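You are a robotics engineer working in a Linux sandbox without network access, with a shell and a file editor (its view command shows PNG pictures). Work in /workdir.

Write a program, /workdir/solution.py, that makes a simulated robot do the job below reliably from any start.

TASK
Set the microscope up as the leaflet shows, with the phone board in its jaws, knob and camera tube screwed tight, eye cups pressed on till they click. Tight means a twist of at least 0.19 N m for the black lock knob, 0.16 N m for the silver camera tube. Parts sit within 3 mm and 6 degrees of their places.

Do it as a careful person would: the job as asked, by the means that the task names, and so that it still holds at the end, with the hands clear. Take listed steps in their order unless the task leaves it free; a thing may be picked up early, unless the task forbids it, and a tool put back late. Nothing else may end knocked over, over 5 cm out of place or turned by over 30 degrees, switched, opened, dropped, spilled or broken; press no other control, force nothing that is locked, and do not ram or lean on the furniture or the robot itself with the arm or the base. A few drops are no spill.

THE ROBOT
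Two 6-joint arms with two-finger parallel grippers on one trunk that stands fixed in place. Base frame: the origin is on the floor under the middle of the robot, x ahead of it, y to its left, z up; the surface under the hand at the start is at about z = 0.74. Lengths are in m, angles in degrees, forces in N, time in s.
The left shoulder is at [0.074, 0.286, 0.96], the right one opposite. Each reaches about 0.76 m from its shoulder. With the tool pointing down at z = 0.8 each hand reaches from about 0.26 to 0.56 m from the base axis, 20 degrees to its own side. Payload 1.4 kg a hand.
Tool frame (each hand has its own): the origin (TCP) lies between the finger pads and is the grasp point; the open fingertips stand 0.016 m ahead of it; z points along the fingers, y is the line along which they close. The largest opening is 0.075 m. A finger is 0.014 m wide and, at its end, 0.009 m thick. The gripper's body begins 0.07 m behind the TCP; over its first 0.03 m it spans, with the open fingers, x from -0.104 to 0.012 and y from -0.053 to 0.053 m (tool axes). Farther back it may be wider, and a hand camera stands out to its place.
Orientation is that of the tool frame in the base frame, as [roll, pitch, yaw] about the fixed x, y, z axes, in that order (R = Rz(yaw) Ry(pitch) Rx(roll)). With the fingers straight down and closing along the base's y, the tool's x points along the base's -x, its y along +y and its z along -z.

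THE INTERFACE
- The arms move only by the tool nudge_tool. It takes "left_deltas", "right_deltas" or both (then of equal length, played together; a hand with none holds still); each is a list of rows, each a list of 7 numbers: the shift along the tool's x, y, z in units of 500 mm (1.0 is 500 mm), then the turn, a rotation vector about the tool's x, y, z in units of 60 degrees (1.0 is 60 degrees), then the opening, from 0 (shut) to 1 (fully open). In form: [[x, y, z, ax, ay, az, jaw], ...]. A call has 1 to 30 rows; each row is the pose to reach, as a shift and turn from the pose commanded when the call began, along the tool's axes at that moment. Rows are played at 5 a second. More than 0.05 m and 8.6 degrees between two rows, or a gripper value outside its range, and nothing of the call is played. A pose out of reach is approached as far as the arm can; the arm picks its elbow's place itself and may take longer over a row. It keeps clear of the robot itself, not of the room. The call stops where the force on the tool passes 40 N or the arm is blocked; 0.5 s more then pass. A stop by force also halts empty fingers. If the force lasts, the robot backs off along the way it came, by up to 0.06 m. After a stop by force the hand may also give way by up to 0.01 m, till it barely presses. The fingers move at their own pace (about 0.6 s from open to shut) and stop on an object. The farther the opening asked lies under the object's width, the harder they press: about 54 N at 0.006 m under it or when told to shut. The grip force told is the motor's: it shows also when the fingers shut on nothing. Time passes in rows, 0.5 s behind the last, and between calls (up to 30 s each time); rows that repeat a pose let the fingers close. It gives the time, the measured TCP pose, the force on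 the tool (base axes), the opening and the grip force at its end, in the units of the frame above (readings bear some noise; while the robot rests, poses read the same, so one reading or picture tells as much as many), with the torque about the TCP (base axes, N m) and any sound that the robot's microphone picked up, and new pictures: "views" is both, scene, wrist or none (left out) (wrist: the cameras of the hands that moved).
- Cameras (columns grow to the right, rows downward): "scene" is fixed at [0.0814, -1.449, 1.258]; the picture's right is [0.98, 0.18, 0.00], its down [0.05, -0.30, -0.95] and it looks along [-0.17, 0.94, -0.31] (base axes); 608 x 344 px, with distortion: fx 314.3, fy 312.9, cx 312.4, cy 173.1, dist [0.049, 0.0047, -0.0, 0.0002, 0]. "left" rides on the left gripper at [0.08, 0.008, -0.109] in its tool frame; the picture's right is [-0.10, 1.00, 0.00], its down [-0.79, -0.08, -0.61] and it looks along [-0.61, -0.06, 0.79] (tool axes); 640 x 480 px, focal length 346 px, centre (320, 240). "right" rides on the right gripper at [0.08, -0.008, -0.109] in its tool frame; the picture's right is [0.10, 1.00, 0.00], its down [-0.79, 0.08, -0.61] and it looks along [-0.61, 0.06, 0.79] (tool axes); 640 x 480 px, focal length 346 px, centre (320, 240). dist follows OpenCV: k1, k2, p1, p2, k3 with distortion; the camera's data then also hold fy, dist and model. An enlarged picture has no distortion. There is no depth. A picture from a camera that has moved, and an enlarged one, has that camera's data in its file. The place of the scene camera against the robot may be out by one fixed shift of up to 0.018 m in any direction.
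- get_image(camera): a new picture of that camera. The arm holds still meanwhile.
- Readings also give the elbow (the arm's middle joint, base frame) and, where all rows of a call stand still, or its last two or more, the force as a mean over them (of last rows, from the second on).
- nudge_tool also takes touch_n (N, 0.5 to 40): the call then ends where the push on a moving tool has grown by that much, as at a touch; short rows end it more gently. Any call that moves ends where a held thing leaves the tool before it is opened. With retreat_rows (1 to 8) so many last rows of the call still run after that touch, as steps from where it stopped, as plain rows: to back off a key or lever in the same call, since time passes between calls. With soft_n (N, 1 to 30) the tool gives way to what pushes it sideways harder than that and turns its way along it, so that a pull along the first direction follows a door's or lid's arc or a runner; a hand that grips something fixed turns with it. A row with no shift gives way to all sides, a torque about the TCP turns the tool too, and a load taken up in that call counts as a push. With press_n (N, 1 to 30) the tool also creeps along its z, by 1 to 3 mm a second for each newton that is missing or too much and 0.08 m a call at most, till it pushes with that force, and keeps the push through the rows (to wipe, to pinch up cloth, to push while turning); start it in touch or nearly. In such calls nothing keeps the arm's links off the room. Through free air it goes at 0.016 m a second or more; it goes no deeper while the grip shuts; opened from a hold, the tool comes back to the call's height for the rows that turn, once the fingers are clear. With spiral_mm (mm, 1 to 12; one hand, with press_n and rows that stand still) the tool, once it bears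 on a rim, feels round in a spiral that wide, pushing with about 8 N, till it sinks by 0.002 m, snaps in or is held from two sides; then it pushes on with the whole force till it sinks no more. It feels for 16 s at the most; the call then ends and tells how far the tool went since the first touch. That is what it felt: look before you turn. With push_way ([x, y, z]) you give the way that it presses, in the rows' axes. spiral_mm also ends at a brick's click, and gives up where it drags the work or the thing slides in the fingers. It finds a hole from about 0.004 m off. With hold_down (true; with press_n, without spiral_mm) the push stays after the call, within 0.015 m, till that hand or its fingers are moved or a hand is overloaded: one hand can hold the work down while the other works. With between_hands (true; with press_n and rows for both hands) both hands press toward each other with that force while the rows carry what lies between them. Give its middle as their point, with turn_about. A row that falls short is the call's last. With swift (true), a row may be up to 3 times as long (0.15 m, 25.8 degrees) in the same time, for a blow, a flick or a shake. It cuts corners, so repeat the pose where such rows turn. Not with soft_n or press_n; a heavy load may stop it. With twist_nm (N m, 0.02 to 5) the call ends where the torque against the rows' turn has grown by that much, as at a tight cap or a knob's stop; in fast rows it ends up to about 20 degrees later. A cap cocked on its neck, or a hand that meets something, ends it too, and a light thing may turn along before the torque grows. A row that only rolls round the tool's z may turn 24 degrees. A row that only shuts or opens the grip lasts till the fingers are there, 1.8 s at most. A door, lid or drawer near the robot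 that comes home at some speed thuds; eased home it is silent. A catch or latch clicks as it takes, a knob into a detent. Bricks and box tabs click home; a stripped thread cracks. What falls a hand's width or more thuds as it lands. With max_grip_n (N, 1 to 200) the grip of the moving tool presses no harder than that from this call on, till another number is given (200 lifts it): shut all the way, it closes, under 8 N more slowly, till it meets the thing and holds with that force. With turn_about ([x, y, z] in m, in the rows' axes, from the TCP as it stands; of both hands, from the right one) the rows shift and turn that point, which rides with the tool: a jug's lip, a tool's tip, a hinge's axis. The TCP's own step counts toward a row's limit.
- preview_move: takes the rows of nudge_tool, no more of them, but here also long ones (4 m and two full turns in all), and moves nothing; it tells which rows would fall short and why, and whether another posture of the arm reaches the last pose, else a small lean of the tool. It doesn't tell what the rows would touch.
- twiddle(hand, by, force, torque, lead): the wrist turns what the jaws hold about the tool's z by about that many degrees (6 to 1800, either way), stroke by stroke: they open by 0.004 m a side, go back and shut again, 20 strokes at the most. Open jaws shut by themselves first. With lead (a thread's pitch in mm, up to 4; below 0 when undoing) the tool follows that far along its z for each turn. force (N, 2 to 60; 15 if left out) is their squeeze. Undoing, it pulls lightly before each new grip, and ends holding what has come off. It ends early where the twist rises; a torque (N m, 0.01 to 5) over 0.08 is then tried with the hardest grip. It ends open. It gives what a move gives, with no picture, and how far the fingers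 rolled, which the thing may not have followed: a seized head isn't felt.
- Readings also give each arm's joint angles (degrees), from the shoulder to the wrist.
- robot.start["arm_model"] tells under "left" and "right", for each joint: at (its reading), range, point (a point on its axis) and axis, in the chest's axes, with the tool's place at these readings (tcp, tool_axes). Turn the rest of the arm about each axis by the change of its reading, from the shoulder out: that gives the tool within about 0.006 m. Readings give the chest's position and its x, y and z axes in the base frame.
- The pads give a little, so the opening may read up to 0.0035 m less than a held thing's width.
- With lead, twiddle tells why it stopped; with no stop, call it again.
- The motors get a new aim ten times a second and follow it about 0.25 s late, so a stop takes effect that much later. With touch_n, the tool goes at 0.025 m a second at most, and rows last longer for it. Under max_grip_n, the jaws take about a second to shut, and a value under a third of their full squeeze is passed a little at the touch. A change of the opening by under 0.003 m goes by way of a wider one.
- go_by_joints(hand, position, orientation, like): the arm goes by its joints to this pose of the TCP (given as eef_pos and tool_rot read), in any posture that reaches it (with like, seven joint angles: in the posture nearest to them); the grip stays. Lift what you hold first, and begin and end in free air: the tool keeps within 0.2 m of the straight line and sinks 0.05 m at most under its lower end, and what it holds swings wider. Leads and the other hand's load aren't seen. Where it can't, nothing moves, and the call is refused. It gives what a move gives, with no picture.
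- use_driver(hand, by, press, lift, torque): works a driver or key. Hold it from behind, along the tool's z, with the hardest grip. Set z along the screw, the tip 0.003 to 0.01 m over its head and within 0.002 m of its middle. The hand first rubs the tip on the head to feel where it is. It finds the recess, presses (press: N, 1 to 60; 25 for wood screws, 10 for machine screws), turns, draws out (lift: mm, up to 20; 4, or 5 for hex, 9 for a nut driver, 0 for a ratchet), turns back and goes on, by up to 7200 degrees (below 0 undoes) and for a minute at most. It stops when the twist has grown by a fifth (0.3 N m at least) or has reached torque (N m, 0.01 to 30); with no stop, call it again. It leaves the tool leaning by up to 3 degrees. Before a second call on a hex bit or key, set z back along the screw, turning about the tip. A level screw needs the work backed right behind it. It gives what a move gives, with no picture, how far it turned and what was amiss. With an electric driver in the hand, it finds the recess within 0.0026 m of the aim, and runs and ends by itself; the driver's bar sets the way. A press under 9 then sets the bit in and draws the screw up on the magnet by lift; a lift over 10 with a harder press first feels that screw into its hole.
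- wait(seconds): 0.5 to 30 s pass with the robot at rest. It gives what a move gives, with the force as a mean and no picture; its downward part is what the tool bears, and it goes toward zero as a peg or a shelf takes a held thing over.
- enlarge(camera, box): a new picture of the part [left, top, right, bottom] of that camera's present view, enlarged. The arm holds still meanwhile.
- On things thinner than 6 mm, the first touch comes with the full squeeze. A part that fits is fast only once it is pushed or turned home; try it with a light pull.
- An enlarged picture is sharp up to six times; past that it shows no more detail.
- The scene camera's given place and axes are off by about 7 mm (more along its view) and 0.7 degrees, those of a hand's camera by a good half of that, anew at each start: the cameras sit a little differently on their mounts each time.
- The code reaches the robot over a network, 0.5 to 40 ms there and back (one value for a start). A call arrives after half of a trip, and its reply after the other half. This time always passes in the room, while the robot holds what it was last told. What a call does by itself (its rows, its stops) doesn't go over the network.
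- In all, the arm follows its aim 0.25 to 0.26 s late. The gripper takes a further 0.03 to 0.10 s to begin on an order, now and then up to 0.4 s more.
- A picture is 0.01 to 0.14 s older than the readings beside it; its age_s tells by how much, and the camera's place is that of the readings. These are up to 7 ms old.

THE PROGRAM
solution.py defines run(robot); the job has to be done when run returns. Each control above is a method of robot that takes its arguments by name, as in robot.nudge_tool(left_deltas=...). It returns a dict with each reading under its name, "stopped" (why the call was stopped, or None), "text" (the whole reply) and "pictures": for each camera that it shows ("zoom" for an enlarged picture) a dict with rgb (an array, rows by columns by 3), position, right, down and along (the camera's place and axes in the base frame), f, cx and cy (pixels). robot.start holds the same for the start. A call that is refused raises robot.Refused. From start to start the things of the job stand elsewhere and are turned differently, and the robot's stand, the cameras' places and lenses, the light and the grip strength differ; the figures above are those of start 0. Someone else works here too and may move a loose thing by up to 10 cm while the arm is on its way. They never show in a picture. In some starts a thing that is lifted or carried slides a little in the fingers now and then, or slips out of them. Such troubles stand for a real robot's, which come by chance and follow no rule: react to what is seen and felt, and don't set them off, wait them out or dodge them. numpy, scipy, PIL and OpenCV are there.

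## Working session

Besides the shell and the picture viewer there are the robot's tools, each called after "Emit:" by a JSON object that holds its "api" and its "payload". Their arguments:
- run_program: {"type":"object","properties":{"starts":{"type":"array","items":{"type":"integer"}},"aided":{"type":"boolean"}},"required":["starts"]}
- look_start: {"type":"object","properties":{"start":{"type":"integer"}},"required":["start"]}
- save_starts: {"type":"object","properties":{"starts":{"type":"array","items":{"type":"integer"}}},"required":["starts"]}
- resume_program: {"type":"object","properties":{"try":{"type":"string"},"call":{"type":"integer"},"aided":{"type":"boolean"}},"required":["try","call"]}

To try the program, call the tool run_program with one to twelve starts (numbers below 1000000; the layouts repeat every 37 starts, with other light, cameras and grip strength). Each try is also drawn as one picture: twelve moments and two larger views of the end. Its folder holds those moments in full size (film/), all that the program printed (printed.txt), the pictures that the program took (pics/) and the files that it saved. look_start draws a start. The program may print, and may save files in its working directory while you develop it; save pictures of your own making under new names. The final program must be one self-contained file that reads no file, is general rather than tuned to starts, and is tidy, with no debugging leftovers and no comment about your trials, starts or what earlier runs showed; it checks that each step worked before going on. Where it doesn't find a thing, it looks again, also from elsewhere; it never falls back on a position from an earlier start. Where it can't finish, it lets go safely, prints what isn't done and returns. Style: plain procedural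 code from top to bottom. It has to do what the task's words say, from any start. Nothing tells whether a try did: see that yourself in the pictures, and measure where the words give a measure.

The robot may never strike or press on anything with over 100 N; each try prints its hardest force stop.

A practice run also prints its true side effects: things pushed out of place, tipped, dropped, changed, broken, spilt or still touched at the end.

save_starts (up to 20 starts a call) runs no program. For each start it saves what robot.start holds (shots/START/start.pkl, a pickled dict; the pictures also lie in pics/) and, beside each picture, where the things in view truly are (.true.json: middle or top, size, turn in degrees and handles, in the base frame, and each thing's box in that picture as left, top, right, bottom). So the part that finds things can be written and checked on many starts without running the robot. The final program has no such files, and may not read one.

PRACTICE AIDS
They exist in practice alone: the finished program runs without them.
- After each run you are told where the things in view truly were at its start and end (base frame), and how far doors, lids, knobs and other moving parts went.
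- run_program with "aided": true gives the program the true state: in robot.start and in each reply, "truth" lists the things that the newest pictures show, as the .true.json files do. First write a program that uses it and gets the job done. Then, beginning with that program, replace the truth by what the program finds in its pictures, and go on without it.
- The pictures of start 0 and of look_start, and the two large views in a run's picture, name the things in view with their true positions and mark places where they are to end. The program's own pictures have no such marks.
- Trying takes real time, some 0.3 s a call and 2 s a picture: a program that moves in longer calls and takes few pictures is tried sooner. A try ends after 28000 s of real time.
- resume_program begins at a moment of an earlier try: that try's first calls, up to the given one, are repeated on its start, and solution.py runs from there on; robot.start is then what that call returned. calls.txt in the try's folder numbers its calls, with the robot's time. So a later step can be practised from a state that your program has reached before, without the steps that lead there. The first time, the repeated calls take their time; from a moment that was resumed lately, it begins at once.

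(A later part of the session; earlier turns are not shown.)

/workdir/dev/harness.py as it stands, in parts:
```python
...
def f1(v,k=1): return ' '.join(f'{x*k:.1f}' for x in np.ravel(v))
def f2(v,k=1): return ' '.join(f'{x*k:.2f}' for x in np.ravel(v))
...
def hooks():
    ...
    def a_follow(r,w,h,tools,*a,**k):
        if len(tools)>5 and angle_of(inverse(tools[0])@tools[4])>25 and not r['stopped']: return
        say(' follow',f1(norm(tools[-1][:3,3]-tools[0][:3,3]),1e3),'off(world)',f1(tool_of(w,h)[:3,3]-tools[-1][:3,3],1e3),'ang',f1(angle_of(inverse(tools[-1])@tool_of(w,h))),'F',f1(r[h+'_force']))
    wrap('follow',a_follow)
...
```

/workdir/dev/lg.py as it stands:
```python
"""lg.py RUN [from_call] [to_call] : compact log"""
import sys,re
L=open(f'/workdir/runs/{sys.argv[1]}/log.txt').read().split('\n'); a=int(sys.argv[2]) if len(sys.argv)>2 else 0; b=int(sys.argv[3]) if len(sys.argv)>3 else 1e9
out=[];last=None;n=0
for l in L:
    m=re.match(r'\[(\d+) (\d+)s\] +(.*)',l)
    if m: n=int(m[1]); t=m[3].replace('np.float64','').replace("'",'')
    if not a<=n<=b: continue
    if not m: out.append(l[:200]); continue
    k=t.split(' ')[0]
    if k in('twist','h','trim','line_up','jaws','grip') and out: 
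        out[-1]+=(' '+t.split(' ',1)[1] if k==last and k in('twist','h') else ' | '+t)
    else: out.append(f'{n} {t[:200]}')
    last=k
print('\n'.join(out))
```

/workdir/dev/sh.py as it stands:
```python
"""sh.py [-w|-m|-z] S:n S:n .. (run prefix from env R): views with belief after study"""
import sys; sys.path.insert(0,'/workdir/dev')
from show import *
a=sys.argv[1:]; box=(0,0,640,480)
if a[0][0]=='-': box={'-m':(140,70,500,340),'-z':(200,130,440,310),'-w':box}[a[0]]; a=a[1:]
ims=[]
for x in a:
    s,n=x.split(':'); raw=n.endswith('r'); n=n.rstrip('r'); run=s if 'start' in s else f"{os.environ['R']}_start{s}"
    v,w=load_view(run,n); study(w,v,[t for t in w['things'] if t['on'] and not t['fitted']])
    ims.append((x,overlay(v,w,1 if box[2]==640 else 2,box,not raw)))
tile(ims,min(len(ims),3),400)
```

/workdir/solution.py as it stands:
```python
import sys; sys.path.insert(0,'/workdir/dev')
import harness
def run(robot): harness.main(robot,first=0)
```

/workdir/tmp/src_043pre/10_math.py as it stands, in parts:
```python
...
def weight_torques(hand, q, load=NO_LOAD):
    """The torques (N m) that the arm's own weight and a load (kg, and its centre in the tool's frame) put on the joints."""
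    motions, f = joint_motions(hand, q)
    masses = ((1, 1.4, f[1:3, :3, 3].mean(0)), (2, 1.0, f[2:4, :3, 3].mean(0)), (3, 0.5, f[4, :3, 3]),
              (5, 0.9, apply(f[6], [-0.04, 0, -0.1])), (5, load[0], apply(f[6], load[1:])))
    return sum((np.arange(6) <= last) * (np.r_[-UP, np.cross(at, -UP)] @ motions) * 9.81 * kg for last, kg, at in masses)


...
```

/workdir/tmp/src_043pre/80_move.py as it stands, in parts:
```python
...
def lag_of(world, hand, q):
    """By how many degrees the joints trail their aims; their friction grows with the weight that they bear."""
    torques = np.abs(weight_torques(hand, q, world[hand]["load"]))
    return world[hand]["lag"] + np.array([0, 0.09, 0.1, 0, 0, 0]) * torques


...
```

View /workdir/tmp/a.png

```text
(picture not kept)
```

```bash
cd /workdir; sed -n 85,218p src/40_fit.py
```

```text
    local = ends[edges, 0] + part[:, None] * (ends[edges, 1] - ends[edges, 0])
    pixels = project(view, local)
    across = unit(flat[edges, 1] - flat[edges, 0])[:, ::-1] * [1, -1]
    keep = in_frame(view, pixels)
    if keep.sum() < 6:
        return None
    edges, part, local, pixels, across = (v[keep] for v in (edges, part, local, pixels, across))
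    wide = 2 + 0.0015 * view["f"] / np.maximum(local[:, 2:], 0.05)
    probes = np.stack([pixels, pixels - 1.2 * across, pixels + 1.2 * across, pixels - wide * across, pixels + wide * across])
    depth, paint, normal, owner = (v.reshape(5, len(pixels), *v.shape[1:])
                                   for v in cast(scene, rays_of(view, probes).reshape(-1, 3)))
    clear = depth[0] > local[:, 2] - 0.0006
    seam = (paint[1] == paint[2]) & ((normal[1] * normal[2]).sum(1) > 0.93) & \
        (np.abs(np.minimum(depth[1], 9) - np.minimum(depth[2], 9)) < 0.004)
    hidden = ((owner != index) & (depth < local[:, 2] - 0.002))[1:].any(0)
    if shape["paints"][0] == PAINT["hand"]:
        hidden |= (owner[1] == owner[2]) | (apply(inverse(at), local)[:, 2] < -0.045)
    else:
        hidden |= (paint[1:] == PAINT["hand"]).any(0) & np.isin(paint[1:3], (PAINT["black"], PAINT["hand"])).all(0)
    keep = clear & ~seam & ~hidden & (owner[1:3] == index).any(0)
    if keep.sum() < 6:
        return None
    tones = tones_of(PALETTE)
    return {"points": apply(inverse(at), local[keep]), "pixels": pixels[keep], "across": across[keep],
            "change": (tones[paint[2]] - tones[paint[1]])[keep], "edges": edges[keep], "part": part[keep],
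            "border": (owner[1] != owner[2])[keep], "length": keep.sum() * gap,
            "shown": keep.sum() / (keep | (hidden & ~seam)).sum() * in_frame(view, project(view, points), 0).mean()}


def edge_strength(slopes, change):
    """How well slopes of colour across an edge agree with the change that is due there."""
    due = norm(change)[:, None]
    along = (slopes * unit(change)[:, None]).sum(-1)
    size = norm(slopes)
    return np.where(due > 45, np.maximum(along, 0) * np.clip(along / (size + 1e-6), 0, 1), size)


def find_edges(view, line, reach):
    """For each outline point, the three best edges within reach across it: their offsets and their worth."""
    steps = np.arange(-reach - 2, reach + 3.0)
    along = line["across"][:, ::-1] * [1, -1]
    spots = line["pixels"][:, None] + steps[:, None] * line["across"][:, None]
    profile = sum(sample(view["tones"], spots + k * along[:, None]) for k in (-1.5, 0, 1.5)) / 3
    strength = edge_strength((profile[:, 2:] - profile[:, :-2]) / 2, line["change"])
    before, peak, after = strength[:, :-2], strength[:, 1:-1], strength[:, 2:]
    offsets = steps[2:-2] + 0.5 * (after - before) / np.maximum(2 * peak - before - after, 1e-6)
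    enough = np.maximum(0.06 * norm(line["change"]), 2.5)[:, None]
    worth = np.where((peak > before) & (peak >= after) & (peak > 0.9) & in_frame(view, spots[:, 2:-2], 1),
                     peak ** 2 / (peak ** 2 + enough ** 2), 0)
    best = np.argsort(-worth, 1)[:, :3]
    return np.clip(np.take_along_axis(offsets, best, 1), -99, 99), np.take_along_axis(worth, best, 1)


def find_shift(view, line, reach, doubt):
    """The shift of the whole outline that meets the most edges, told in the form of find_edges."""
    step = max(2, int(reach / 12))
    slopes = cv2.GaussianBlur(view["tones"], (0, 0), 0.6 * step)
    right, down = (cv2.Sobel(slopes, -1, *order, scale=step / 8) for order in ((1, 0), (0, 1)))
    grid = np.arange(-(reach // step), reach // step + 1) * step
    shifts = np.stack(np.meshgrid(grid, grid), -1).reshape(-1, 2)
    few = slice(None, None, len(line["pixels"]) // 120 + 1)
    spots, across, change = line["pixels"][few, None] + shifts, line["across"][few, None], line["change"][few]
    strength = edge_strength(sample(right, spots) * across[..., :1] + sample(down, spots) * across[..., 1:], change)
    enough = np.maximum(0.1 * norm(change), 3)[:, None]
    met = np.where(in_frame(view, spots), strength / (strength + enough), 0.15)
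    score = np.average(met, 0, sureness(change)) - 0.01 * (norm(shifts) / doubt) ** 2
    return (line["across"] @ shifts[score.argmax()])[:, None], np.ones((len(line["pixels"]), 1))


def sureness(change):
    """Edges between two colours are sure to show; those between faces of one colour may not."""
    return np.clip(norm(change) / 90, 0.3, 1)


def edge_slopes(view, line, at):
    """How the outline's points move across their edges for a small motion of the thing in its own axes."""
    local = apply(at, line["points"])
    pull = np.c_[line["across"], -(line["across"] * local[:, :2]).sum(1) / local[:, 2]] * view["f"] / local[:, 2:]
    own = pull @ at[:3, :3]
    return np.c_[own, np.cross(line["points"], own)]


def edge_misses(view, line, at, found, scale):
    """Each outline point's miss in pixels to the edge that suits it best, and the weight of that pair."""
    moved = ((project(view, apply(at, line["points"])) - line["pixels"]) * line["across"]).sum(1)
    misses = found[0] - moved[:, None]
    weights = found[1] / (1 + (misses / scale) ** 2) ** 2
    pick = weights.argmax(1)[:, None]
    return np.take_along_axis(misses, pick, 1)[:, 0], np.take_along_axis(weights, pick, 1)[:, 0]


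def match(view, scene, index, spread, most=200):
    """Fits one member of the scene, whose pose is known to within spread, to the picture's edges."""
    shape, start = scene[index]
    scene, at, prior = list(scene), start, np.linalg.inv(spread)
    line = outline(view, scene, index, most // 2)
    if line is None:
        return None
    slopes = edge_slopes(view, line, at)
    doubt = np.sqrt(np.percentile(((slopes @ spread) * slopes).sum(1), 80))
    grain = np.hypot(0.7, 0.00025 * view["f"] / max(apply(at, shape["middle"])[2], 0.05))
    stages = [(0, 6)] * int(doubt > 2.5 * grain) + [(18, 8)] * int(doubt > 10 * grain) + \
        [(8, 4)] * int(doubt > 1.5 * grain) + [(4, 2), (2.5, 1.2)]
    for reach, scale in stages:
        found = find_edges(view, line, round(reach * grain)) if reach else \
            find_shift(view, line, int(min(3 * doubt, 130)), doubt)
        for _ in range(4):
            miss, weight = edge_misses(view, line, at, found, scale * grain)
            slopes = edge_slopes(view, line, at)
            trust = weight * min(1, 70 / len(miss)) / (0.6 * scale * grain) ** 2
            information, pull = slopes.T @ (slopes * trust[:, None]), slopes.T @ (trust * miss)
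            step = np.linalg.solve(information + prior, pull - prior @ to_twist(inverse(start) @ at))
            at = at @ from_twist(step)
        scene[index] = shape, at
        line = outline(view, scene, index, most)
        if line is None:
            return None
    weight = edge_misses(view, line, at, find_edges(view, line, round(2.5 * grain)), 2 * grain)[1]
    moved = to_twist(inverse(start) @ at)
    softer = np.linalg.inv(np.eye(6) + information @ model_spread(shape, at))
    tempered = np.linalg.solve(softer @ information + prior, softer @ (information + prior) @ moved)
    slid = norm(project(view, apply(at, line["points"])) - project(view, apply(start, line["points"]))).mean()
    return {"at": at, "information": softer @ information, "moved": tempered, "surprise": np.sqrt(tempered @ prior @ tempered),
            "fit": np.average(weight, weights=sureness(line["change"])), "shown": line["shown"],
            "length": line["length"], "slid": slid}


def model_spread(shape, at):
    """How far a fit is out because the shape is not quite the thing's; its distance, told by its size, is out most."""
    middle = apply(at, shape["middle"])
    spread = np.diag([0.0001 ** 2] * 3 + [(0.00025 / shape["radius"]) ** 2] * 3)
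    spread[:3, :3] += np.outer(middle, middle) * (0.0004 / shape["radius"]) ** 2
    to_own = adjoint(inverse(at) @ pose(None, middle))
    return to_own @ spread @ to_own.T
```

```bash
cd /workdir; L() { python dev/lg.py 043_start$1 $2 $3 | sed -E 's/off\(world\)/off/; s/ err [-0-9. ]+//g; s/PRINT Trying again: /!! /' | grep -a -v -E "^[0-9]+ look $" | cut -c1-${4:-150}; }; echo 18; L 18 530 556; echo 18arm; L 18 334 346; echo 14; L 14 494 512; echo 12; L 12 464 484; echo 2; L 2 646 660
```

```text
18
530 trim -2.0 -0.3 -1.7 | jaws 32.3 57.4
532 follow 30.0 off -2.7 0.6 -6.8 ang 0.7 F -0.8 -0.1 -3.5 | grip (0.69, slid, 2.4)
533 look tube 0.66/0.6 [-0.3 -0.1 -0.1 | 0.2 -0.2 -0.0]
533 MOVE tube (left, (0.17), goal, tilt, 30, 58.9 34.8 66.6 50.4 110.1 37.3) | grip (0.78, slid, 0.4)
535 look base 0.86/1.3; body 0.58/1.2 ; arm 0.67/0.6 ; column None | line_up miss 0.72
538 follow 8.5 off 0.1 0.2 4.7 ang 0.5 F 2.4 -4.7 5.6 | h -1.3 -1.3 | jaws 45.5 1.9
541 follow 45.0 off 1.7 -20.9 -16.3 ang 4.8 F -4.9 1.1 -4.8
542 look tube 0.76/4.0 [10.4 9.4 6.9 | -4.5 5.0 1.5]
542 MOVE tube (right, (0.61), 350.9 -101.9 rest 8, tilt, 7, 27.3 21.0 86.8 63.0 83.9 29.9)
547 look tube 0.26/2.7 [-1.2 -2.0 -2.5 | -0.1 0.1 0.1]
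547 !! the tube is not where it was.
547 FIND AGAIN tube
549 look tube 0.55/3.8 [-0.2 -4.8 -3.0 | 5.3 -4.2 0.0]
549 MOVE tube (right, (0.69), 345.8 -101.5 rest 2, tilt, 9, 32.8 17.8 90.3 59.7 87.4 4.6)
551 look tube 0.63/2.5 [1.3 -0.2 2.0 | 0.1 -2.0 -0.2]
552 follow 37.0 off -1.4 -0.4 -0.5 ang 0.3 F 1.0 0.5 1.3 | jaws 32.3 57.9
554 follow 34.5 off -0.9 -0.7 -12.7 ang 1.7 F -5.9 -3.7 -9.2 | grip (0.61, slid, 4.7)
555 look tube 0.63/0.6 [0.4 -0.6 -0.6 | 0.5 0.2 -0.0]
555 MOVE tube (right, (0.12), goal, tilt, 7, 34.4 20.2 86.7 62.4 90.6 6.9)
18arm
334 look sleeve 0.76/0.9 [0.6 0.4 0.6 | -0.7 0.2 -0.5]
334 STATE s6 after sleeve
334 MOVE arm (right, (0.83), 535.0 -507.7 rest 0, tilt, 7, -21.9 66.9 44.1 65.8 81.8 -99.8)
336 look arm 0.68/1.3 [0.7 0.7 0.1 | -0.3 -0.1 0.2]
337 follow 37.0 off -7.2 0.8 -5.2 ang 2.0 F 6.7 -3.0 5.8
338 follow 45.0 off -0.8 1.2 0.0 ang 0.1 F -8.7 2.8 -0.2
338 !! the fingers did not get round the arm.
338 FIND AGAIN arm
344 guesses arm 3 3 0.59/1 0.50*/0 0.26*/159 0.25/160 0.19*/171
344 FOUND arm 474.6 -497.1 765.0 tilt 0
344 look arm 0.71/0.9 [1.5 0.6 1.2 | 0.2 -0.1 -0.1]
344 look arm 0.68/1.2 [-2.4 -0.3 0.4 | 0.1 0.1 0.2]
344 look arm 0.67/1.0 [-2.3 0.6 -0.3 | 0.0 0.1 0.0]
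344 MOVE arm (right, (4.12), 533.1 -508.4 rest 0, tilt, 45, -29.2 37.1 121.8 -27.7 77.1 -12.3)
346 look arm 0.76/1.2 [-0.1 -0.6 -0.7 | -0.4 0.0 0.2]
14
495 jaws 47.2 0.0
496 follow 45.0 off -1.5 0.4 -3.5 ang 4.0 F 1.3 -0.2 -0.3
497 look knob 0.55/0.9 [0.1 -0.2 0.1 | -1.2 -1.2 0.2]
497 STROKE right 24 tilt 0
499 look knob 0.49/1.1 [-0.6 0.2 -0.7 | -0.4 0.2 -0.2]
500 follow 37.0 off -0.3 0.2 -7.0 ang 0.8 F 2.2 -0.3 1.9 | trim -2.2 -1.4 -5.2 | trim -2.1 -1.2 -5.0
503 follow 45.0 off -2.1 -1.0 -2.1 ang 0.5 F -6.1 -1.3 -1.8
503 !! the fingers did not get round the knob.
503 FIND AGAIN knob
505 look knob 0.64/0.4 [0.2 0.0 0.8 | 0.9 -0.5 -0.4]
505 STROKE right 24 tilt 0
507 look knob 0.49/1.0 [-0.6 -0.0 -0.4 | -0.5 0.5 0.3]
508 follow 37.0 off 0.0 0.1 -5.1 ang 0.6 F 1.9 -0.4 0.8 | trim 0.4 -0.3 -4.6 | trim -1.7 -0.6 -4.1
511 follow 45.0 off -1.2 -0.0 -1.1 ang 0.2 F -5.9 -0.9 -3.6
511 !! the fingers did not get round the knob.
511 FIND AGAIN knob
12
464 follow 11.0 off -1.1 0.5 -0.2 ang 0.3 F 1.2 0.2 1.8 | h 3.8 3.8
465 follow 7.8 off -1.0 0.3 4.5 ang 0.3 F 0.0 1.6 3.3 | h -1.5 | jaws 28.5 0.1
467 follow 45.0 off 2.2 -0.7 0.5 ang 0.4 F 7.7 -1.7 -1.6
468 look lamp 0.67/1.6 [0.3 -0.4 -0.2 | 3.1 0.1 -0.0]
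468 MOVE lamp (left, (1.08), 595.2 26.0 rest 3, tilt, 49, 18.5 67.2 49.2 35.3 47.2 -43.9)
470 look lamp 0.67/0.9 [-0.4 -0.5 -0.2 | 0.3 0.1 -0.2]
471 follow 37.0 off -5.9 0.7 -7.0 ang 1.3 F -8.6 3.0 0.7
472 follow 45.0 off 0.4 0.2 -1.0 ang 0.4 F 7.7 -2.4 -0.8
472 !! the fingers did not get round the lamp.
472 FIND AGAIN lamp
474 look lamp 0.71/0.6 [1.0 0.2 -0.9 | -0.4 -0.1 -0.8]
474 MOVE lamp (left, (3.29), 596.0 25.8 rest 2, tilt, 57, 16.8 65.4 57.7 23.8 39.7 -42.1)
476 look lamp 0.69/1.3 [-1.2 0.6 1.2 | 0.4 0.2 0.5]
477 follow 37.0 off -5.0 1.7 -7.0 ang 1.1 F -7.4 1.4 1.1
478 follow 45.0 off 1.9 0.1 -1.1 ang 0.2 F 8.5 -1.4 -1.8
478 !! the fingers did not get round the lamp.
478 FIND AGAIN lamp
480 look lamp 0.71/0.5 [0.8 -0.7 -0.9 | -0.4 -0.0 -0.9]
480 MOVE lamp (left, (11.47), 595.7 25.7 rest 2, tilt, 65, 14.9 63.8 66.0 10.7 33.0 -37.9)
482 look lamp 0.70/1.2 [-0.9 0.6 1.1 | 0.2 0.1 0.7]
483 follow 37.0 off -5.8 1.3 -6.0 ang 1.0 F -7.2 2.4 2.3
484 follow 45.0 off 0.3 1.2 -1.7 ang 0.4 F 5.8 -2.0 -1.7
484 !! the fingers did not get round the lamp.
484 FIND AGAIN lamp
2
646 look camera 0.73/0.6 [-0.3 0.0 -0.9 | 0.1 -0.2 -0.2]
646 STATE s11 after camera
646 MOVE eyepiece (right, (0.86), 569.1 -100.2 rest 0, tilt, 22, 23.8 59.6 58.8 35.9 94.6 2.8)
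648 look eyepiece 0.80/0.9 [0.7 1.6 0.8 | 0.0 0.0 0.1]
649 follow 37.0 off -3.4 -1.1 -2.1 ang 0.5 F -7.5 -3.7 1.3 | trim -2.3 -1.3 -3.6 | trim 2.8 0.1 5.1
652 follow 45.0 off -0.8 -0.3 -3.5 ang 0.6 F 5.9 3.5 0.2
652 !! the fingers did not get round the eyepiece.
652 FIND AGAIN eyepiece
658 guesses eyepiece 3 3 0.70/1
658 FOUND eyepiece 569.9 -100.5 766.0 tilt 0
658 look eyepiece 0.76/0.7 [-1.3 0.3 -0.6 | -0.1 0.2 -0.9]
658 look eyepiece 0.74/0.9 [1.3 -0.6 -0.3 | -0.0 0.0 -0.6]
658 look eyepiece 0.75/0.6 [-0.1 0.8 -0.3 | 0.0 0.1 0.7]
658 MOVE eyepiece (right, (1.01), 570.3 -99.8 rest 0, tilt, 30, 19.0 62.2 54.5 43.7 66.9 -57.9)
660 look eyepiece 0.81/0.9 [-0.2 -1.3 -0.2 | -0.3 0.0 1.6]
```

```bash
cd /workdir; cat > tmp/t61.py <<'E'
import sys; sys.path.insert(0,'/workdir/dev')
from harness import *
import glob
def show(run,a,b):
    rec=pickle.load(open(f'runs/{run}/rec.pkl','rb')); prev=None
    vs=sorted(int(os.path.basename(f)[1:-4]) for f in glob.glob(f'runs/{run}/v*.pkl')); v=max(x for x in vs if x<=a+1)
    w=pickle.load(open(f'runs/{run}/v{v}.pkl','rb'))[2]
    for n,h,aims,read,load,F,T,wd in rec:
        if a<=n<=b:
            if n==a: print(run,'lag',f2(lag_of(w,h,read)),'q',f1(read),'tq',f1(weight_torques(h,read)))
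            print(' ',n,len(aims),'aim-read',f2(aims[-1]-read),' moved',f2(read-prev),' last step',f2(aims[-1]-aims[-2]))
        prev=read
show('043_start14',499,503); show('043_start12',470,472); show('043_start12',476,477); show('043_start18',336,338); show('043_start2',648,651)
E
python tmp/t61.py
```

```text
043_start14 lag 0.41 1.16 0.69 0.78 0.60 0.60 q 15.7 32.1 65.2 83.9 89.4 -109.0 tq 0.0 8.9 4.7 -0.0 -0.0 -0.0
  499 2 aim-read -0.36 -1.43 0.26 -0.14 -0.47 -0.31  moved -0.17 -0.48 0.79 -0.52 -0.26 -1.08  last step 0.00 0.00 0.00 0.00 0.00 0.00
  500 15 aim-read 0.32 0.34 0.39 -0.43 0.56 0.50  moved -0.36 0.11 10.55 -10.35 -0.32 0.23  last step 0.00 0.03 0.49 -0.52 -0.00 0.00
  501 2 aim-read 0.19 -1.62 -0.99 0.58 0.12 0.10  moved -0.19 -0.31 0.04 0.52 -0.12 -0.10  last step -0.04 -0.49 -0.18 0.22 -0.03 -0.05
  502 2 aim-read -0.02 -1.65 -0.89 -0.06 0.00 -0.02  moved 0.02 0.03 -0.10 0.06 -0.00 0.02  last step 0.08 -0.31 -0.20 -0.09 0.04 0.02
  503 9 aim-read 0.05 1.18 -1.23 0.71 0.03 -0.03  moved -0.13 0.16 -10.02 10.40 -0.03 -0.05  last step -0.00 0.07 -0.64 0.57 0.00 -0.00
043_start12 lag 0.48 1.67 0.41 0.82 0.74 0.55 q 15.3 60.0 57.2 37.7 45.6 -47.8 tq 0.0 12.1 5.2 0.6 0.4 -0.0
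  470 2 aim-read 0.35 1.62 -2.19 1.41 0.56 0.42  moved 0.39 -0.01 -0.46 1.40 1.00 0.13  last step 0.00 0.00 0.00 0.00 0.00 0.00
  471 15 aim-read 0.48 1.56 -1.31 -1.16 0.96 0.66  moved 3.55 7.97 -8.29 -1.13 1.33 3.64  last step 0.25 0.61 -0.64 -0.16 0.12 0.29
  472 10 aim-read -0.41 -1.66 0.22 1.16 -0.74 -0.23  moved -3.29 -6.79 6.46 2.94 -1.44 -4.25  last step -0.27 -0.49 0.37 0.35 -0.11 -0.33
043_start12 lag 0.48 1.64 0.47 0.87 0.76 0.57 q 13.1 59.0 63.4 28.0 38.6 -46.5 tq 0.0 12.0 5.1 0.7 0.4 -0.0
  476 2 aim-read -0.07 0.42 -0.01 -0.45 -0.85 -0.42  moved -0.04 -0.12 0.33 -1.00 -0.08 0.06  last step 0.00 0.00 0.00 0.00 0.00 0.00
  477 14 aim-read 0.45 1.71 -1.74 -0.68 0.59 0.58  moved 3.71 5.69 -3.59 -4.76 2.00 5.07  last step 0.32 0.60 -0.62 -0.28 0.18 0.40
043_start18 lag 0.32 1.46 0.89 0.99 0.77 0.67 q -22.6 65.8 36.4 75.1 82.5 -100.0 tq 0.0 12.1 4.8 0.1 0.0 0.0
  336 2 aim-read 0.12 1.63 -1.51 -0.22 -0.70 -0.48  moved -0.03 -0.00 0.00 -0.28 -0.06 -0.10  last step 0.00 0.00 0.00 0.00 0.00 0.00
  337 14 aim-read 0.28 0.81 0.85 -2.13 -0.09 0.50  moved 0.77 2.85 5.55 -7.08 0.26 0.40  last step 0.03 0.09 0.38 -0.48 -0.00 0.03
  338 10 aim-read -0.41 2.19 -2.48 1.88 -0.05 -0.73  moved -0.49 -0.93 -8.26 9.34 0.10 -0.51  last step -0.03 0.13 -0.81 0.68 0.00 -0.03
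043_start2 lag 0.36 1.51 0.76 0.80 0.67 0.48 q 23.8 52.3 64.2 38.7 94.1 3.4 tq 0.0 11.6 5.2 0.6 -0.0 0.0
  648 2 aim-read 0.02 -1.49 0.01 -0.50 0.51 -0.54  moved 0.03 -0.27 0.66 -1.60 0.04 -0.10  last step 0.00 0.00 0.00 0.00 0.00 0.00
  649 14 aim-read 0.31 1.83 -1.70 -0.65 0.53 0.47  moved 0.00 7.18 -5.09 -2.61 0.39 -0.74  last step -0.00 0.58 -0.44 -0.15 -0.00 -0.00
  650 2 aim-read 0.09 1.59 -1.59 0.22 0.09 -0.00  moved -0.09 0.28 -0.16 -0.22 -0.09 0.00  last step -0.03 0.17 -0.56 0.10 -0.08 -0.02
  651 2 aim-read 0.07 0.02 0.25 0.12 -0.01 0.08  moved -0.07 -0.02 -1.84 1.05 0.01 -0.08  last step 0.02 0.01 -0.46 0.23 -0.03 -0.02
```

```bash
cd /workdir; cat > tmp/t62.py <<'E'
import sys; sys.path.insert(0,'/workdir/dev')
from harness import *
import glob
D=[]
for ri,f in enumerate(sorted(glob.glob('runs/04[23]_*/rec.pkl'))):
    rec=pickle.load(open(f,'rb')); prev={}
    for n,h,aims,read,load,F,T,wd in rec:
        p=prev.get(h); prev[h]=read
        if p is None or load[0] or len(aims)<5 or np.abs(aims[-1]-read).max()>4: continue
        aims=np.vstack([*aims]); st=np.diff(aims[-4:],axis=0); tq=weight_torques(h,read)
        for j in range(6):
            if (np.sign(st[:,j])==np.sign(st[-1,j])).all() and abs(st[-1,j])>.15 and abs(aims[-1,j]-aims[-4,j])>1 and abs(read[j]-p[j])>2:
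                D.append((ri,h=='right',j,np.sign(st[-1,j]),tq[j],aims[-1,j]-read[j],abs(st[-1,j]),n,abs(st[-2,j]),*read))
D=np.array(D); np.save('tmp/lagdata.npy',D)
for j in range(6):
    d=D[(D[:,2]==j)&(D[:,6]<.7)]; s,t,e=d[:,3],d[:,4],d[:,5]
    X=np.c_[s,s*np.abs(t),t,np.ones(len(s)),s*d[:,6]]; c=np.linalg.lstsq(X,e,rcond=None)[0]
    print('joint',j+1,len(d),'lag,lag/T,sag/T,bias,speed',f2(c),'sd',f2((e-X@c).std()))
    if j in(1,2,3):
        P=[];R_=[];R1=[]
        for ri in np.unique(d[:,0]):
            for h in (0,1):
                m=(d[:,0]==ri)&(d[:,1]==h)
                if (s[m]>0).sum()>4 and (s[m]<0).sum()>4:
                    r=(e-X@c)[m]; k=np.linalg.lstsq(np.c_[s[m],np.ones(m.sum())],r,rcond=None)[0]; P.append(k); R_+=list(r-k[0]*s[m]-k[1]); R1+=list(r-s[m]*(r*s[m]).mean())
        P=np.array(P); print('   per arm: sd lag',f2(P[:,0].std()),'sd bias',f2(P[:,1].std()),'resid both',f2(np.std(R_)),'resid lag only',f2(np.std(R1)),'biases',f1(P[:,1]))
E
python tmp/t62.py
```

```text
joint 1 741 lag,lag/T,sag/T,bias,speed 0.41 -0.00 0.00 0.03 0.00 sd 0.25
joint 2 1599 lag,lag/T,sag/T,bias,speed 0.37 0.11 -0.02 0.05 0.05 sd 0.32
   per arm: sd lag 0.05 sd bias 0.13 resid both 0.30 resid lag only 0.32 biases -0.1 0.6 -0.0 0.0 0.2 -0.0 -0.1 0.2 -0.1 -0.1 0.0 -0.0 -0.0 -0.0 -0.1 -0.0 -0.0 0.0 -0.0 -0.1 -0.1 -0.1 0.0 0.0 -0.1 -0.1 -0.1 -0.0 0.0 -0.0 -0.1 -0.1 -0.1 -0.1 -0.1 -0.1
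joint 3 1228 lag,lag/T,sag/T,bias,speed 0.53 0.07 0.05 -0.36 0.18 sd 0.54
   per arm: sd lag 0.14 sd bias 0.16 resid both 0.49 resid lag only 0.52 biases 0.5 -0.3 -0.0 -0.1 -0.2 -0.0 0.1 0.0 0.0 -0.1 0.0 -0.1 0.1 -0.0 -0.0 -0.1 -0.1 -0.1 -0.0 -0.0 -0.1 0.0 -0.2 0.2 -0.1 -0.0 0.4 -0.1 -0.1
joint 4 1939 lag,lag/T,sag/T,bias,speed 0.59 0.27 -0.16 -0.03 0.29 sd 0.44
   per arm: sd lag 0.09 sd bias 0.11 resid both 0.42 resid lag only 0.43 biases -0.2 -0.4 -0.1 0.1 0.0 0.0 0.0 -0.2 0.0 -0.0 0.0 0.0 -0.1 -0.0 -0.0 -0.1 0.0 0.0 0.1 0.1 0.1 0.1 -0.0 -0.1 0.0 0.1 -0.0 0.0 -0.0 0.1 -0.0 0.1 -0.0 -0.1 -0.1 0.1 -0.0 0.1
joint 5 910 lag,lag/T,sag/T,bias,speed 0.60 0.35 -0.61 -0.00 0.31 sd 0.24
joint 6 436 lag,lag/T,sag/T,bias,speed 0.52 7.44 -11.28 0.05 0.28 sd 0.29
```

```bash
cd /workdir; cat > tmp/t63.py <<'E'
import numpy as np
D=np.load('tmp/lagdata.npy'); d=D[D[:,2]==2]
for s in (1,-1):
    print('dir',s)
    for lo,hi in ((25,50),(50,70),(70,100),(100,175)):
        row=[]
        for a,b in ((.15,.4),(.4,.52),(.52,.7),(.7,3)):
            m=(d[:,3]==s)&(d[:,11]>lo)&(d[:,11]<hi)&(d[:,6]>a)&(d[:,6]<=b); e=d[m,5]*s
            row.append(f'{m.sum():4d} {e.mean():.2f}+-{e.std():.2f}' if m.sum()>3 else '       -       ')
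        print(' q3',lo,hi,'|'.join(row))
m=(d[:,3]==-1)&(d[:,11]<75)&(d[:,6]<.7); print(np.histogram(-d[m,5],np.arange(-.5,2.8,.25))[0])
m=(d[:,3]==1)&(d[:,11]<75)&(d[:,6]<.7); print(np.histogram(d[m,5],np.arange(-.5,2.8,.25))[0])
E
python tmp/t63.py; L() { python dev/lg.py 043_start$1 $2 $3 | sed -E 's/off\(world\)/off/; s/ err [-0-9. ]+//g; s/PRINT Trying again: /!! /' | grep -a -v -E "^[0-9]+ look $" | cut -c1-${4:-150}; }; L 12 1660 1735 190
```

```text
dir 1
 q3 25 50   23 0.72+-0.52|       -       |       -       |       -       
 q3 50 70   78 0.83+-0.42|  19 0.97+-0.56|   5 0.77+-0.35|  60 0.93+-0.40
 q3 70 100   37 0.82+-0.30|  46 0.74+-0.32|  21 0.78+-0.17| 213 0.87+-0.26
 q3 100 175   91 0.97+-0.52|  57 0.77+-0.39|  65 0.93+-0.22| 380 0.94+-0.27
dir -1
 q3 25 50   23 0.72+-0.85|  19 0.93+-0.54|  77 0.66+-1.15| 149 1.04+-0.79
 q3 50 70   38 0.90+-0.35|  30 1.01+-0.40|  98 1.26+-0.50| 142 1.24+-0.41
 q3 70 100  227 1.14+-0.24|  36 1.15+-0.24|  72 1.21+-0.39| 112 1.33+-0.34
 q3 100 175  110 0.88+-0.65|  36 1.03+-0.74|  15 1.45+-0.78|  28 0.86+-0.86
[ 7 11 15 18 30 52 56 63 23 14  8  4  2]
[ 0  2  8 15 32 52 26 17  3  1  1  0  0]
1660 line_up miss 0.49
1662 follow 11.0 off -1.3 -0.1 3.4 ang 0.2 F 4.4 0.2 1.6 | h 12.0 12.0
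1663 follow 16.0 off -0.8 -1.3 5.3 ang 0.3 F 6.8 0.2 3.8 | h -0.8 | jaws 41.3 0.1
1665 follow 45.0 off -0.5 -0.0 -3.7 ang 0.9 F -0.2 1.2 -3.0
1666 look eyepiece 0.79/0.4 [-0.0 -0.2 0.1 | 0.7 -0.1 -0.0]
1666 MOVE eyepiece (right, (1.05), 342.5 -30.0 rest 0, tilt, 38, 35.7 25.7 128.5 -2.1 63.9 -35.0)
1668 look eyepiece 0.77/1.2 [1.3 -0.8 -0.2 | -0.3 -0.0 0.2]
1669 follow 37.0 off -1.3 -0.9 -1.6 ang 0.2 F -1.6 -2.8 2.8 | jaws 28.1 57.9
1671 follow 30.0 off -1.6 -1.6 -3.3 ang 0.7 F 0.1 -0.8 -3.3 | grip (0.80, slid, 2.3)
1672 look eyepiece 0.78/1.3 [0.1 -0.5 0.4 | -1.3 -0.1 0.0]
1672 MOVE eyepiece (right, (0.36), goal, tilt, 33, 17.8 41.2 57.3 50.6 88.7 44.8) | grip (0.76, slid, 0.5)
1674 look base None ; body 0.65/1.4 ; arm None | line_up miss 1.23
1678 follow 11.0 off 3.0 -7.4 9.9 ang 1.7 F 7.3 -0.3 4.7 | h 21.5
1679 follow 15.0 off -1.4 -0.9 -4.7 ang 0.7 F -8.6 -1.9 -3.2 | grip (0.78, slid, 0.4)
1680 look base None ; body 0.64/0.4 ; arm None | line_up miss 0.96
1683 follow 11.0 off 3.5 -5.9 10.6 ang 1.5 F 5.6 0.4 5.0 | h 21.6
1684 follow 14.8 off -1.3 -1.0 -4.2 ang 0.5 F -7.8 -2.6 -4.4 | line_up miss 7.58
1691 follow 11.0 off 3.5 -7.8 9.6 ang 2.1 F 7.0 -0.5 5.0 | h 21.5
1692 follow 15.2 off -1.3 -1.9 -4.1 ang 0.6 F -8.8 -1.8 -4.2 | grip (0.77, slid, 0.4)
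1693 look base None ; body 0.65/0.5 ; arm None | line_up miss 2.26
1700 follow 11.0 off -1.2 -2.0 9.1 ang 0.5 F 7.0 0.5 5.8 | h 18.0
1701 follow 18.3 off -1.1 -2.2 -4.0 ang 0.6 F -8.4 -1.8 -4.8 | line_up miss 0.84
1704 follow 11.0 off 3.6 -5.1 10.6 ang 1.5 F 7.9 0.2 5.2 | h 21.2
1705 follow 15.2 off -1.7 -1.2 -3.7 ang 0.5 F -7.8 -1.2 -3.7 | grip (0.79, slid, 0.5)
1706 look base None ; body 0.67/0.6 ; arm None | line_up miss 1.12
1710 follow 11.0 off 2.9 -4.8 11.4 ang 1.7 F 6.0 -0.4 5.0 | h 21.8
1711 follow 14.5 off -1.7 -1.4 -4.5 ang 0.6 F -8.6 -0.8 -4.4 | line_up miss 6.65
1718 follow 11.0 off 2.7 -5.5 10.3 ang 1.9 F 7.6 -1.4 4.2 | h 21.1
1719 follow 15.2 off -0.6 -2.7 -3.6 ang 0.5 F -7.2 0.0 -2.8
1719 !! the eyepiece did not go in.
1719 FIND AGAIN base
1723 look base 0.71/0.6
1723 MOVE eyepiece (right, (0.55), goal, tilt, 51, 11.6 34.9 75.7 27.3 59.9 7.3) | grip (0.76, slid, 0.7)
1727 look base None ; body 0.66/1.9 ; arm None | line_up miss 3.83
1734 follow 11.0 off 6.8 -0.5 14.0 ang 2.5 F 5.1 -1.8 6.4 | h 22.7
1735 follow 15.7 off -0.9 -1.0 -4.9 ang 0.5 F -7.0 0.4 -2.4
```

```bash
cd /workdir; L() { python dev/lg.py 043_start$1 $2 $3 | sed -E 's/off\(world\)/off/; s/ err [-0-9. ]+//g; s/PRINT Trying again: /!! /' | grep -a -v -E "^[0-9]+ look $" | cut -c1-${4:-150}; }; L 12 1736 2054 190 | grep -a -E "MOVE|\| h " | sed -E 's/follow 11.0 off//; s/ang.*\| h/h/; s/MOVE eyepiece//' | tr '\n' ';' | cut -c1-2600; R=043 python dev/sh.py -z 12:1674 12:1680 12:1727 12:1666
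```

```text
1742  7.5 -3.4 11.3 h 21.5;1750  6.7 -7.1 9.7 h 21.6;1758  -2.9 1.5 -2.8 h 5.5 5.5;1759 follow 9.5 off 0.2 -2.3 4.8 h -0.6 | jaws 41.1 0.1;1762  (right, (1.43), 573.3 -81.4 rest 26, tilt, 56, 14.7 26.2 93.1 7.9 75.4 23.0);1769  (right, (0.43), goal, tilt, 57, 15.2 26.0 94.2 5.8 75.5 23.1) | grip (0.72, slid, 0.2);1778  2.6 -2.6 8.4 h 18.1;1785  7.0 -4.0 9.2 h 20.0;1790  2.9 -1.8 7.2 h 16.6;1795  3.6 -2.9 7.7 h 17.7;1799  6.6 -4.3 9.5 h 20.3;1806  6.1 -3.7 9.6 h 20.1;1814  10.1 -5.7 8.2 h 20.2;1819  (right, (1.19), goal, tilt, 44, 21.5 31.5 77.1 31.2 101.2 46.8) | grip (0.69, slid, 0.2);1828  4.0 -2.1 8.8 h 18.4;1833  8.0 -5.1 8.6 h 20.0;1841  9.4 -6.3 7.9 h 20.1;1847  6.6 -4.9 8.3 h 19.5;1853  7.2 -5.2 8.5 h 19.9;1861  7.6 -5.3 8.6 h 20.1;1869  11.0 -6.5 7.0 h 19.6;1874  (right, (1.3), goal, tilt, 68, 8.7 29.9 95.9 -4.8 48.1 4.7) | grip (0.70, slid, 0.3);1885  1.8 -4.1 8.3 h 18.5;1891  6.1 -3.0 10.1 h 20.2;1896  1.9 -2.9 7.1 h 16.9;1901  2.9 -4.0 7.8 h 18.1;1905  2.6 -3.9 8.5 h 18.7;1911  4.9 -3.2 9.8 h 20.0;1919  6.6 -4.5 9.3 h 20.2;1924  (right, (2.14), goal, tilt, 50, 18.6 27.2 88.1 16.4 90.0 34.6) | grip (0.69, slid, 0.5);1932  8.8 -3.2 9.9 h 20.5;1937  6.4 -3.9 9.3 h 19.9;1943  5.2 -1.5 7.7 h 17.3;1952  8.2 -3.5 9.6 h 20.2;1956  7.0 -4.2 9.2 h 20.1;1961  7.5 -4.8 9.1 h 20.3;1969  11.0 -5.7 7.7 h 19.8;1974  (right, (2.83), goal, tilt, 63, 11.8 26.9 97.0 -1.4 62.5 14.2) | grip (0.73, slid, 0.2);1985  6.3 -2.3 10.7 h 20.6;1992  6.2 -2.6 9.9 h 19.9;1999  4.6 -3.0 7.6 h 17.7;2005  4.5 -3.8 7.7 h 18.2;2009  3.0 -2.5 8.7 h 18.3;2016  5.0 -2.9 9.7 h 19.7;2024  8.8 -5.0 8.6 h 20.1;2029  (right, (4.45), 440.0 -458.6 rest 0, tilt, 53, -15.8 28.8 139.3 -35.2 112.2 18.4) | grip (0.66, slid, 0.6);2037  (right, (1.6), 441.6 -458.4 rest 0, tilt, 38, -33.3 38.3 102.6 32.3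 52.1 -74.9);2043  (right, (0.9), goal, tilt, 63, 7.0 50.9 50.0 52.1 30.0 -42.3) | grip (0.77, slid, 0.3);2050  -1.0 1.1 -2.6 h 6.0 6.0;2051 follow 10.0 off -0.1 -3.1 5.4 h 0.2 | jaws 41.1 0.0;2054 MOVE cup (left, (7.2), 525.2 431.0 rest 0, tilt, 0, -21.1 61.0 62.6 58.2 89.3 87.8);2054 MOVE cup None;
```

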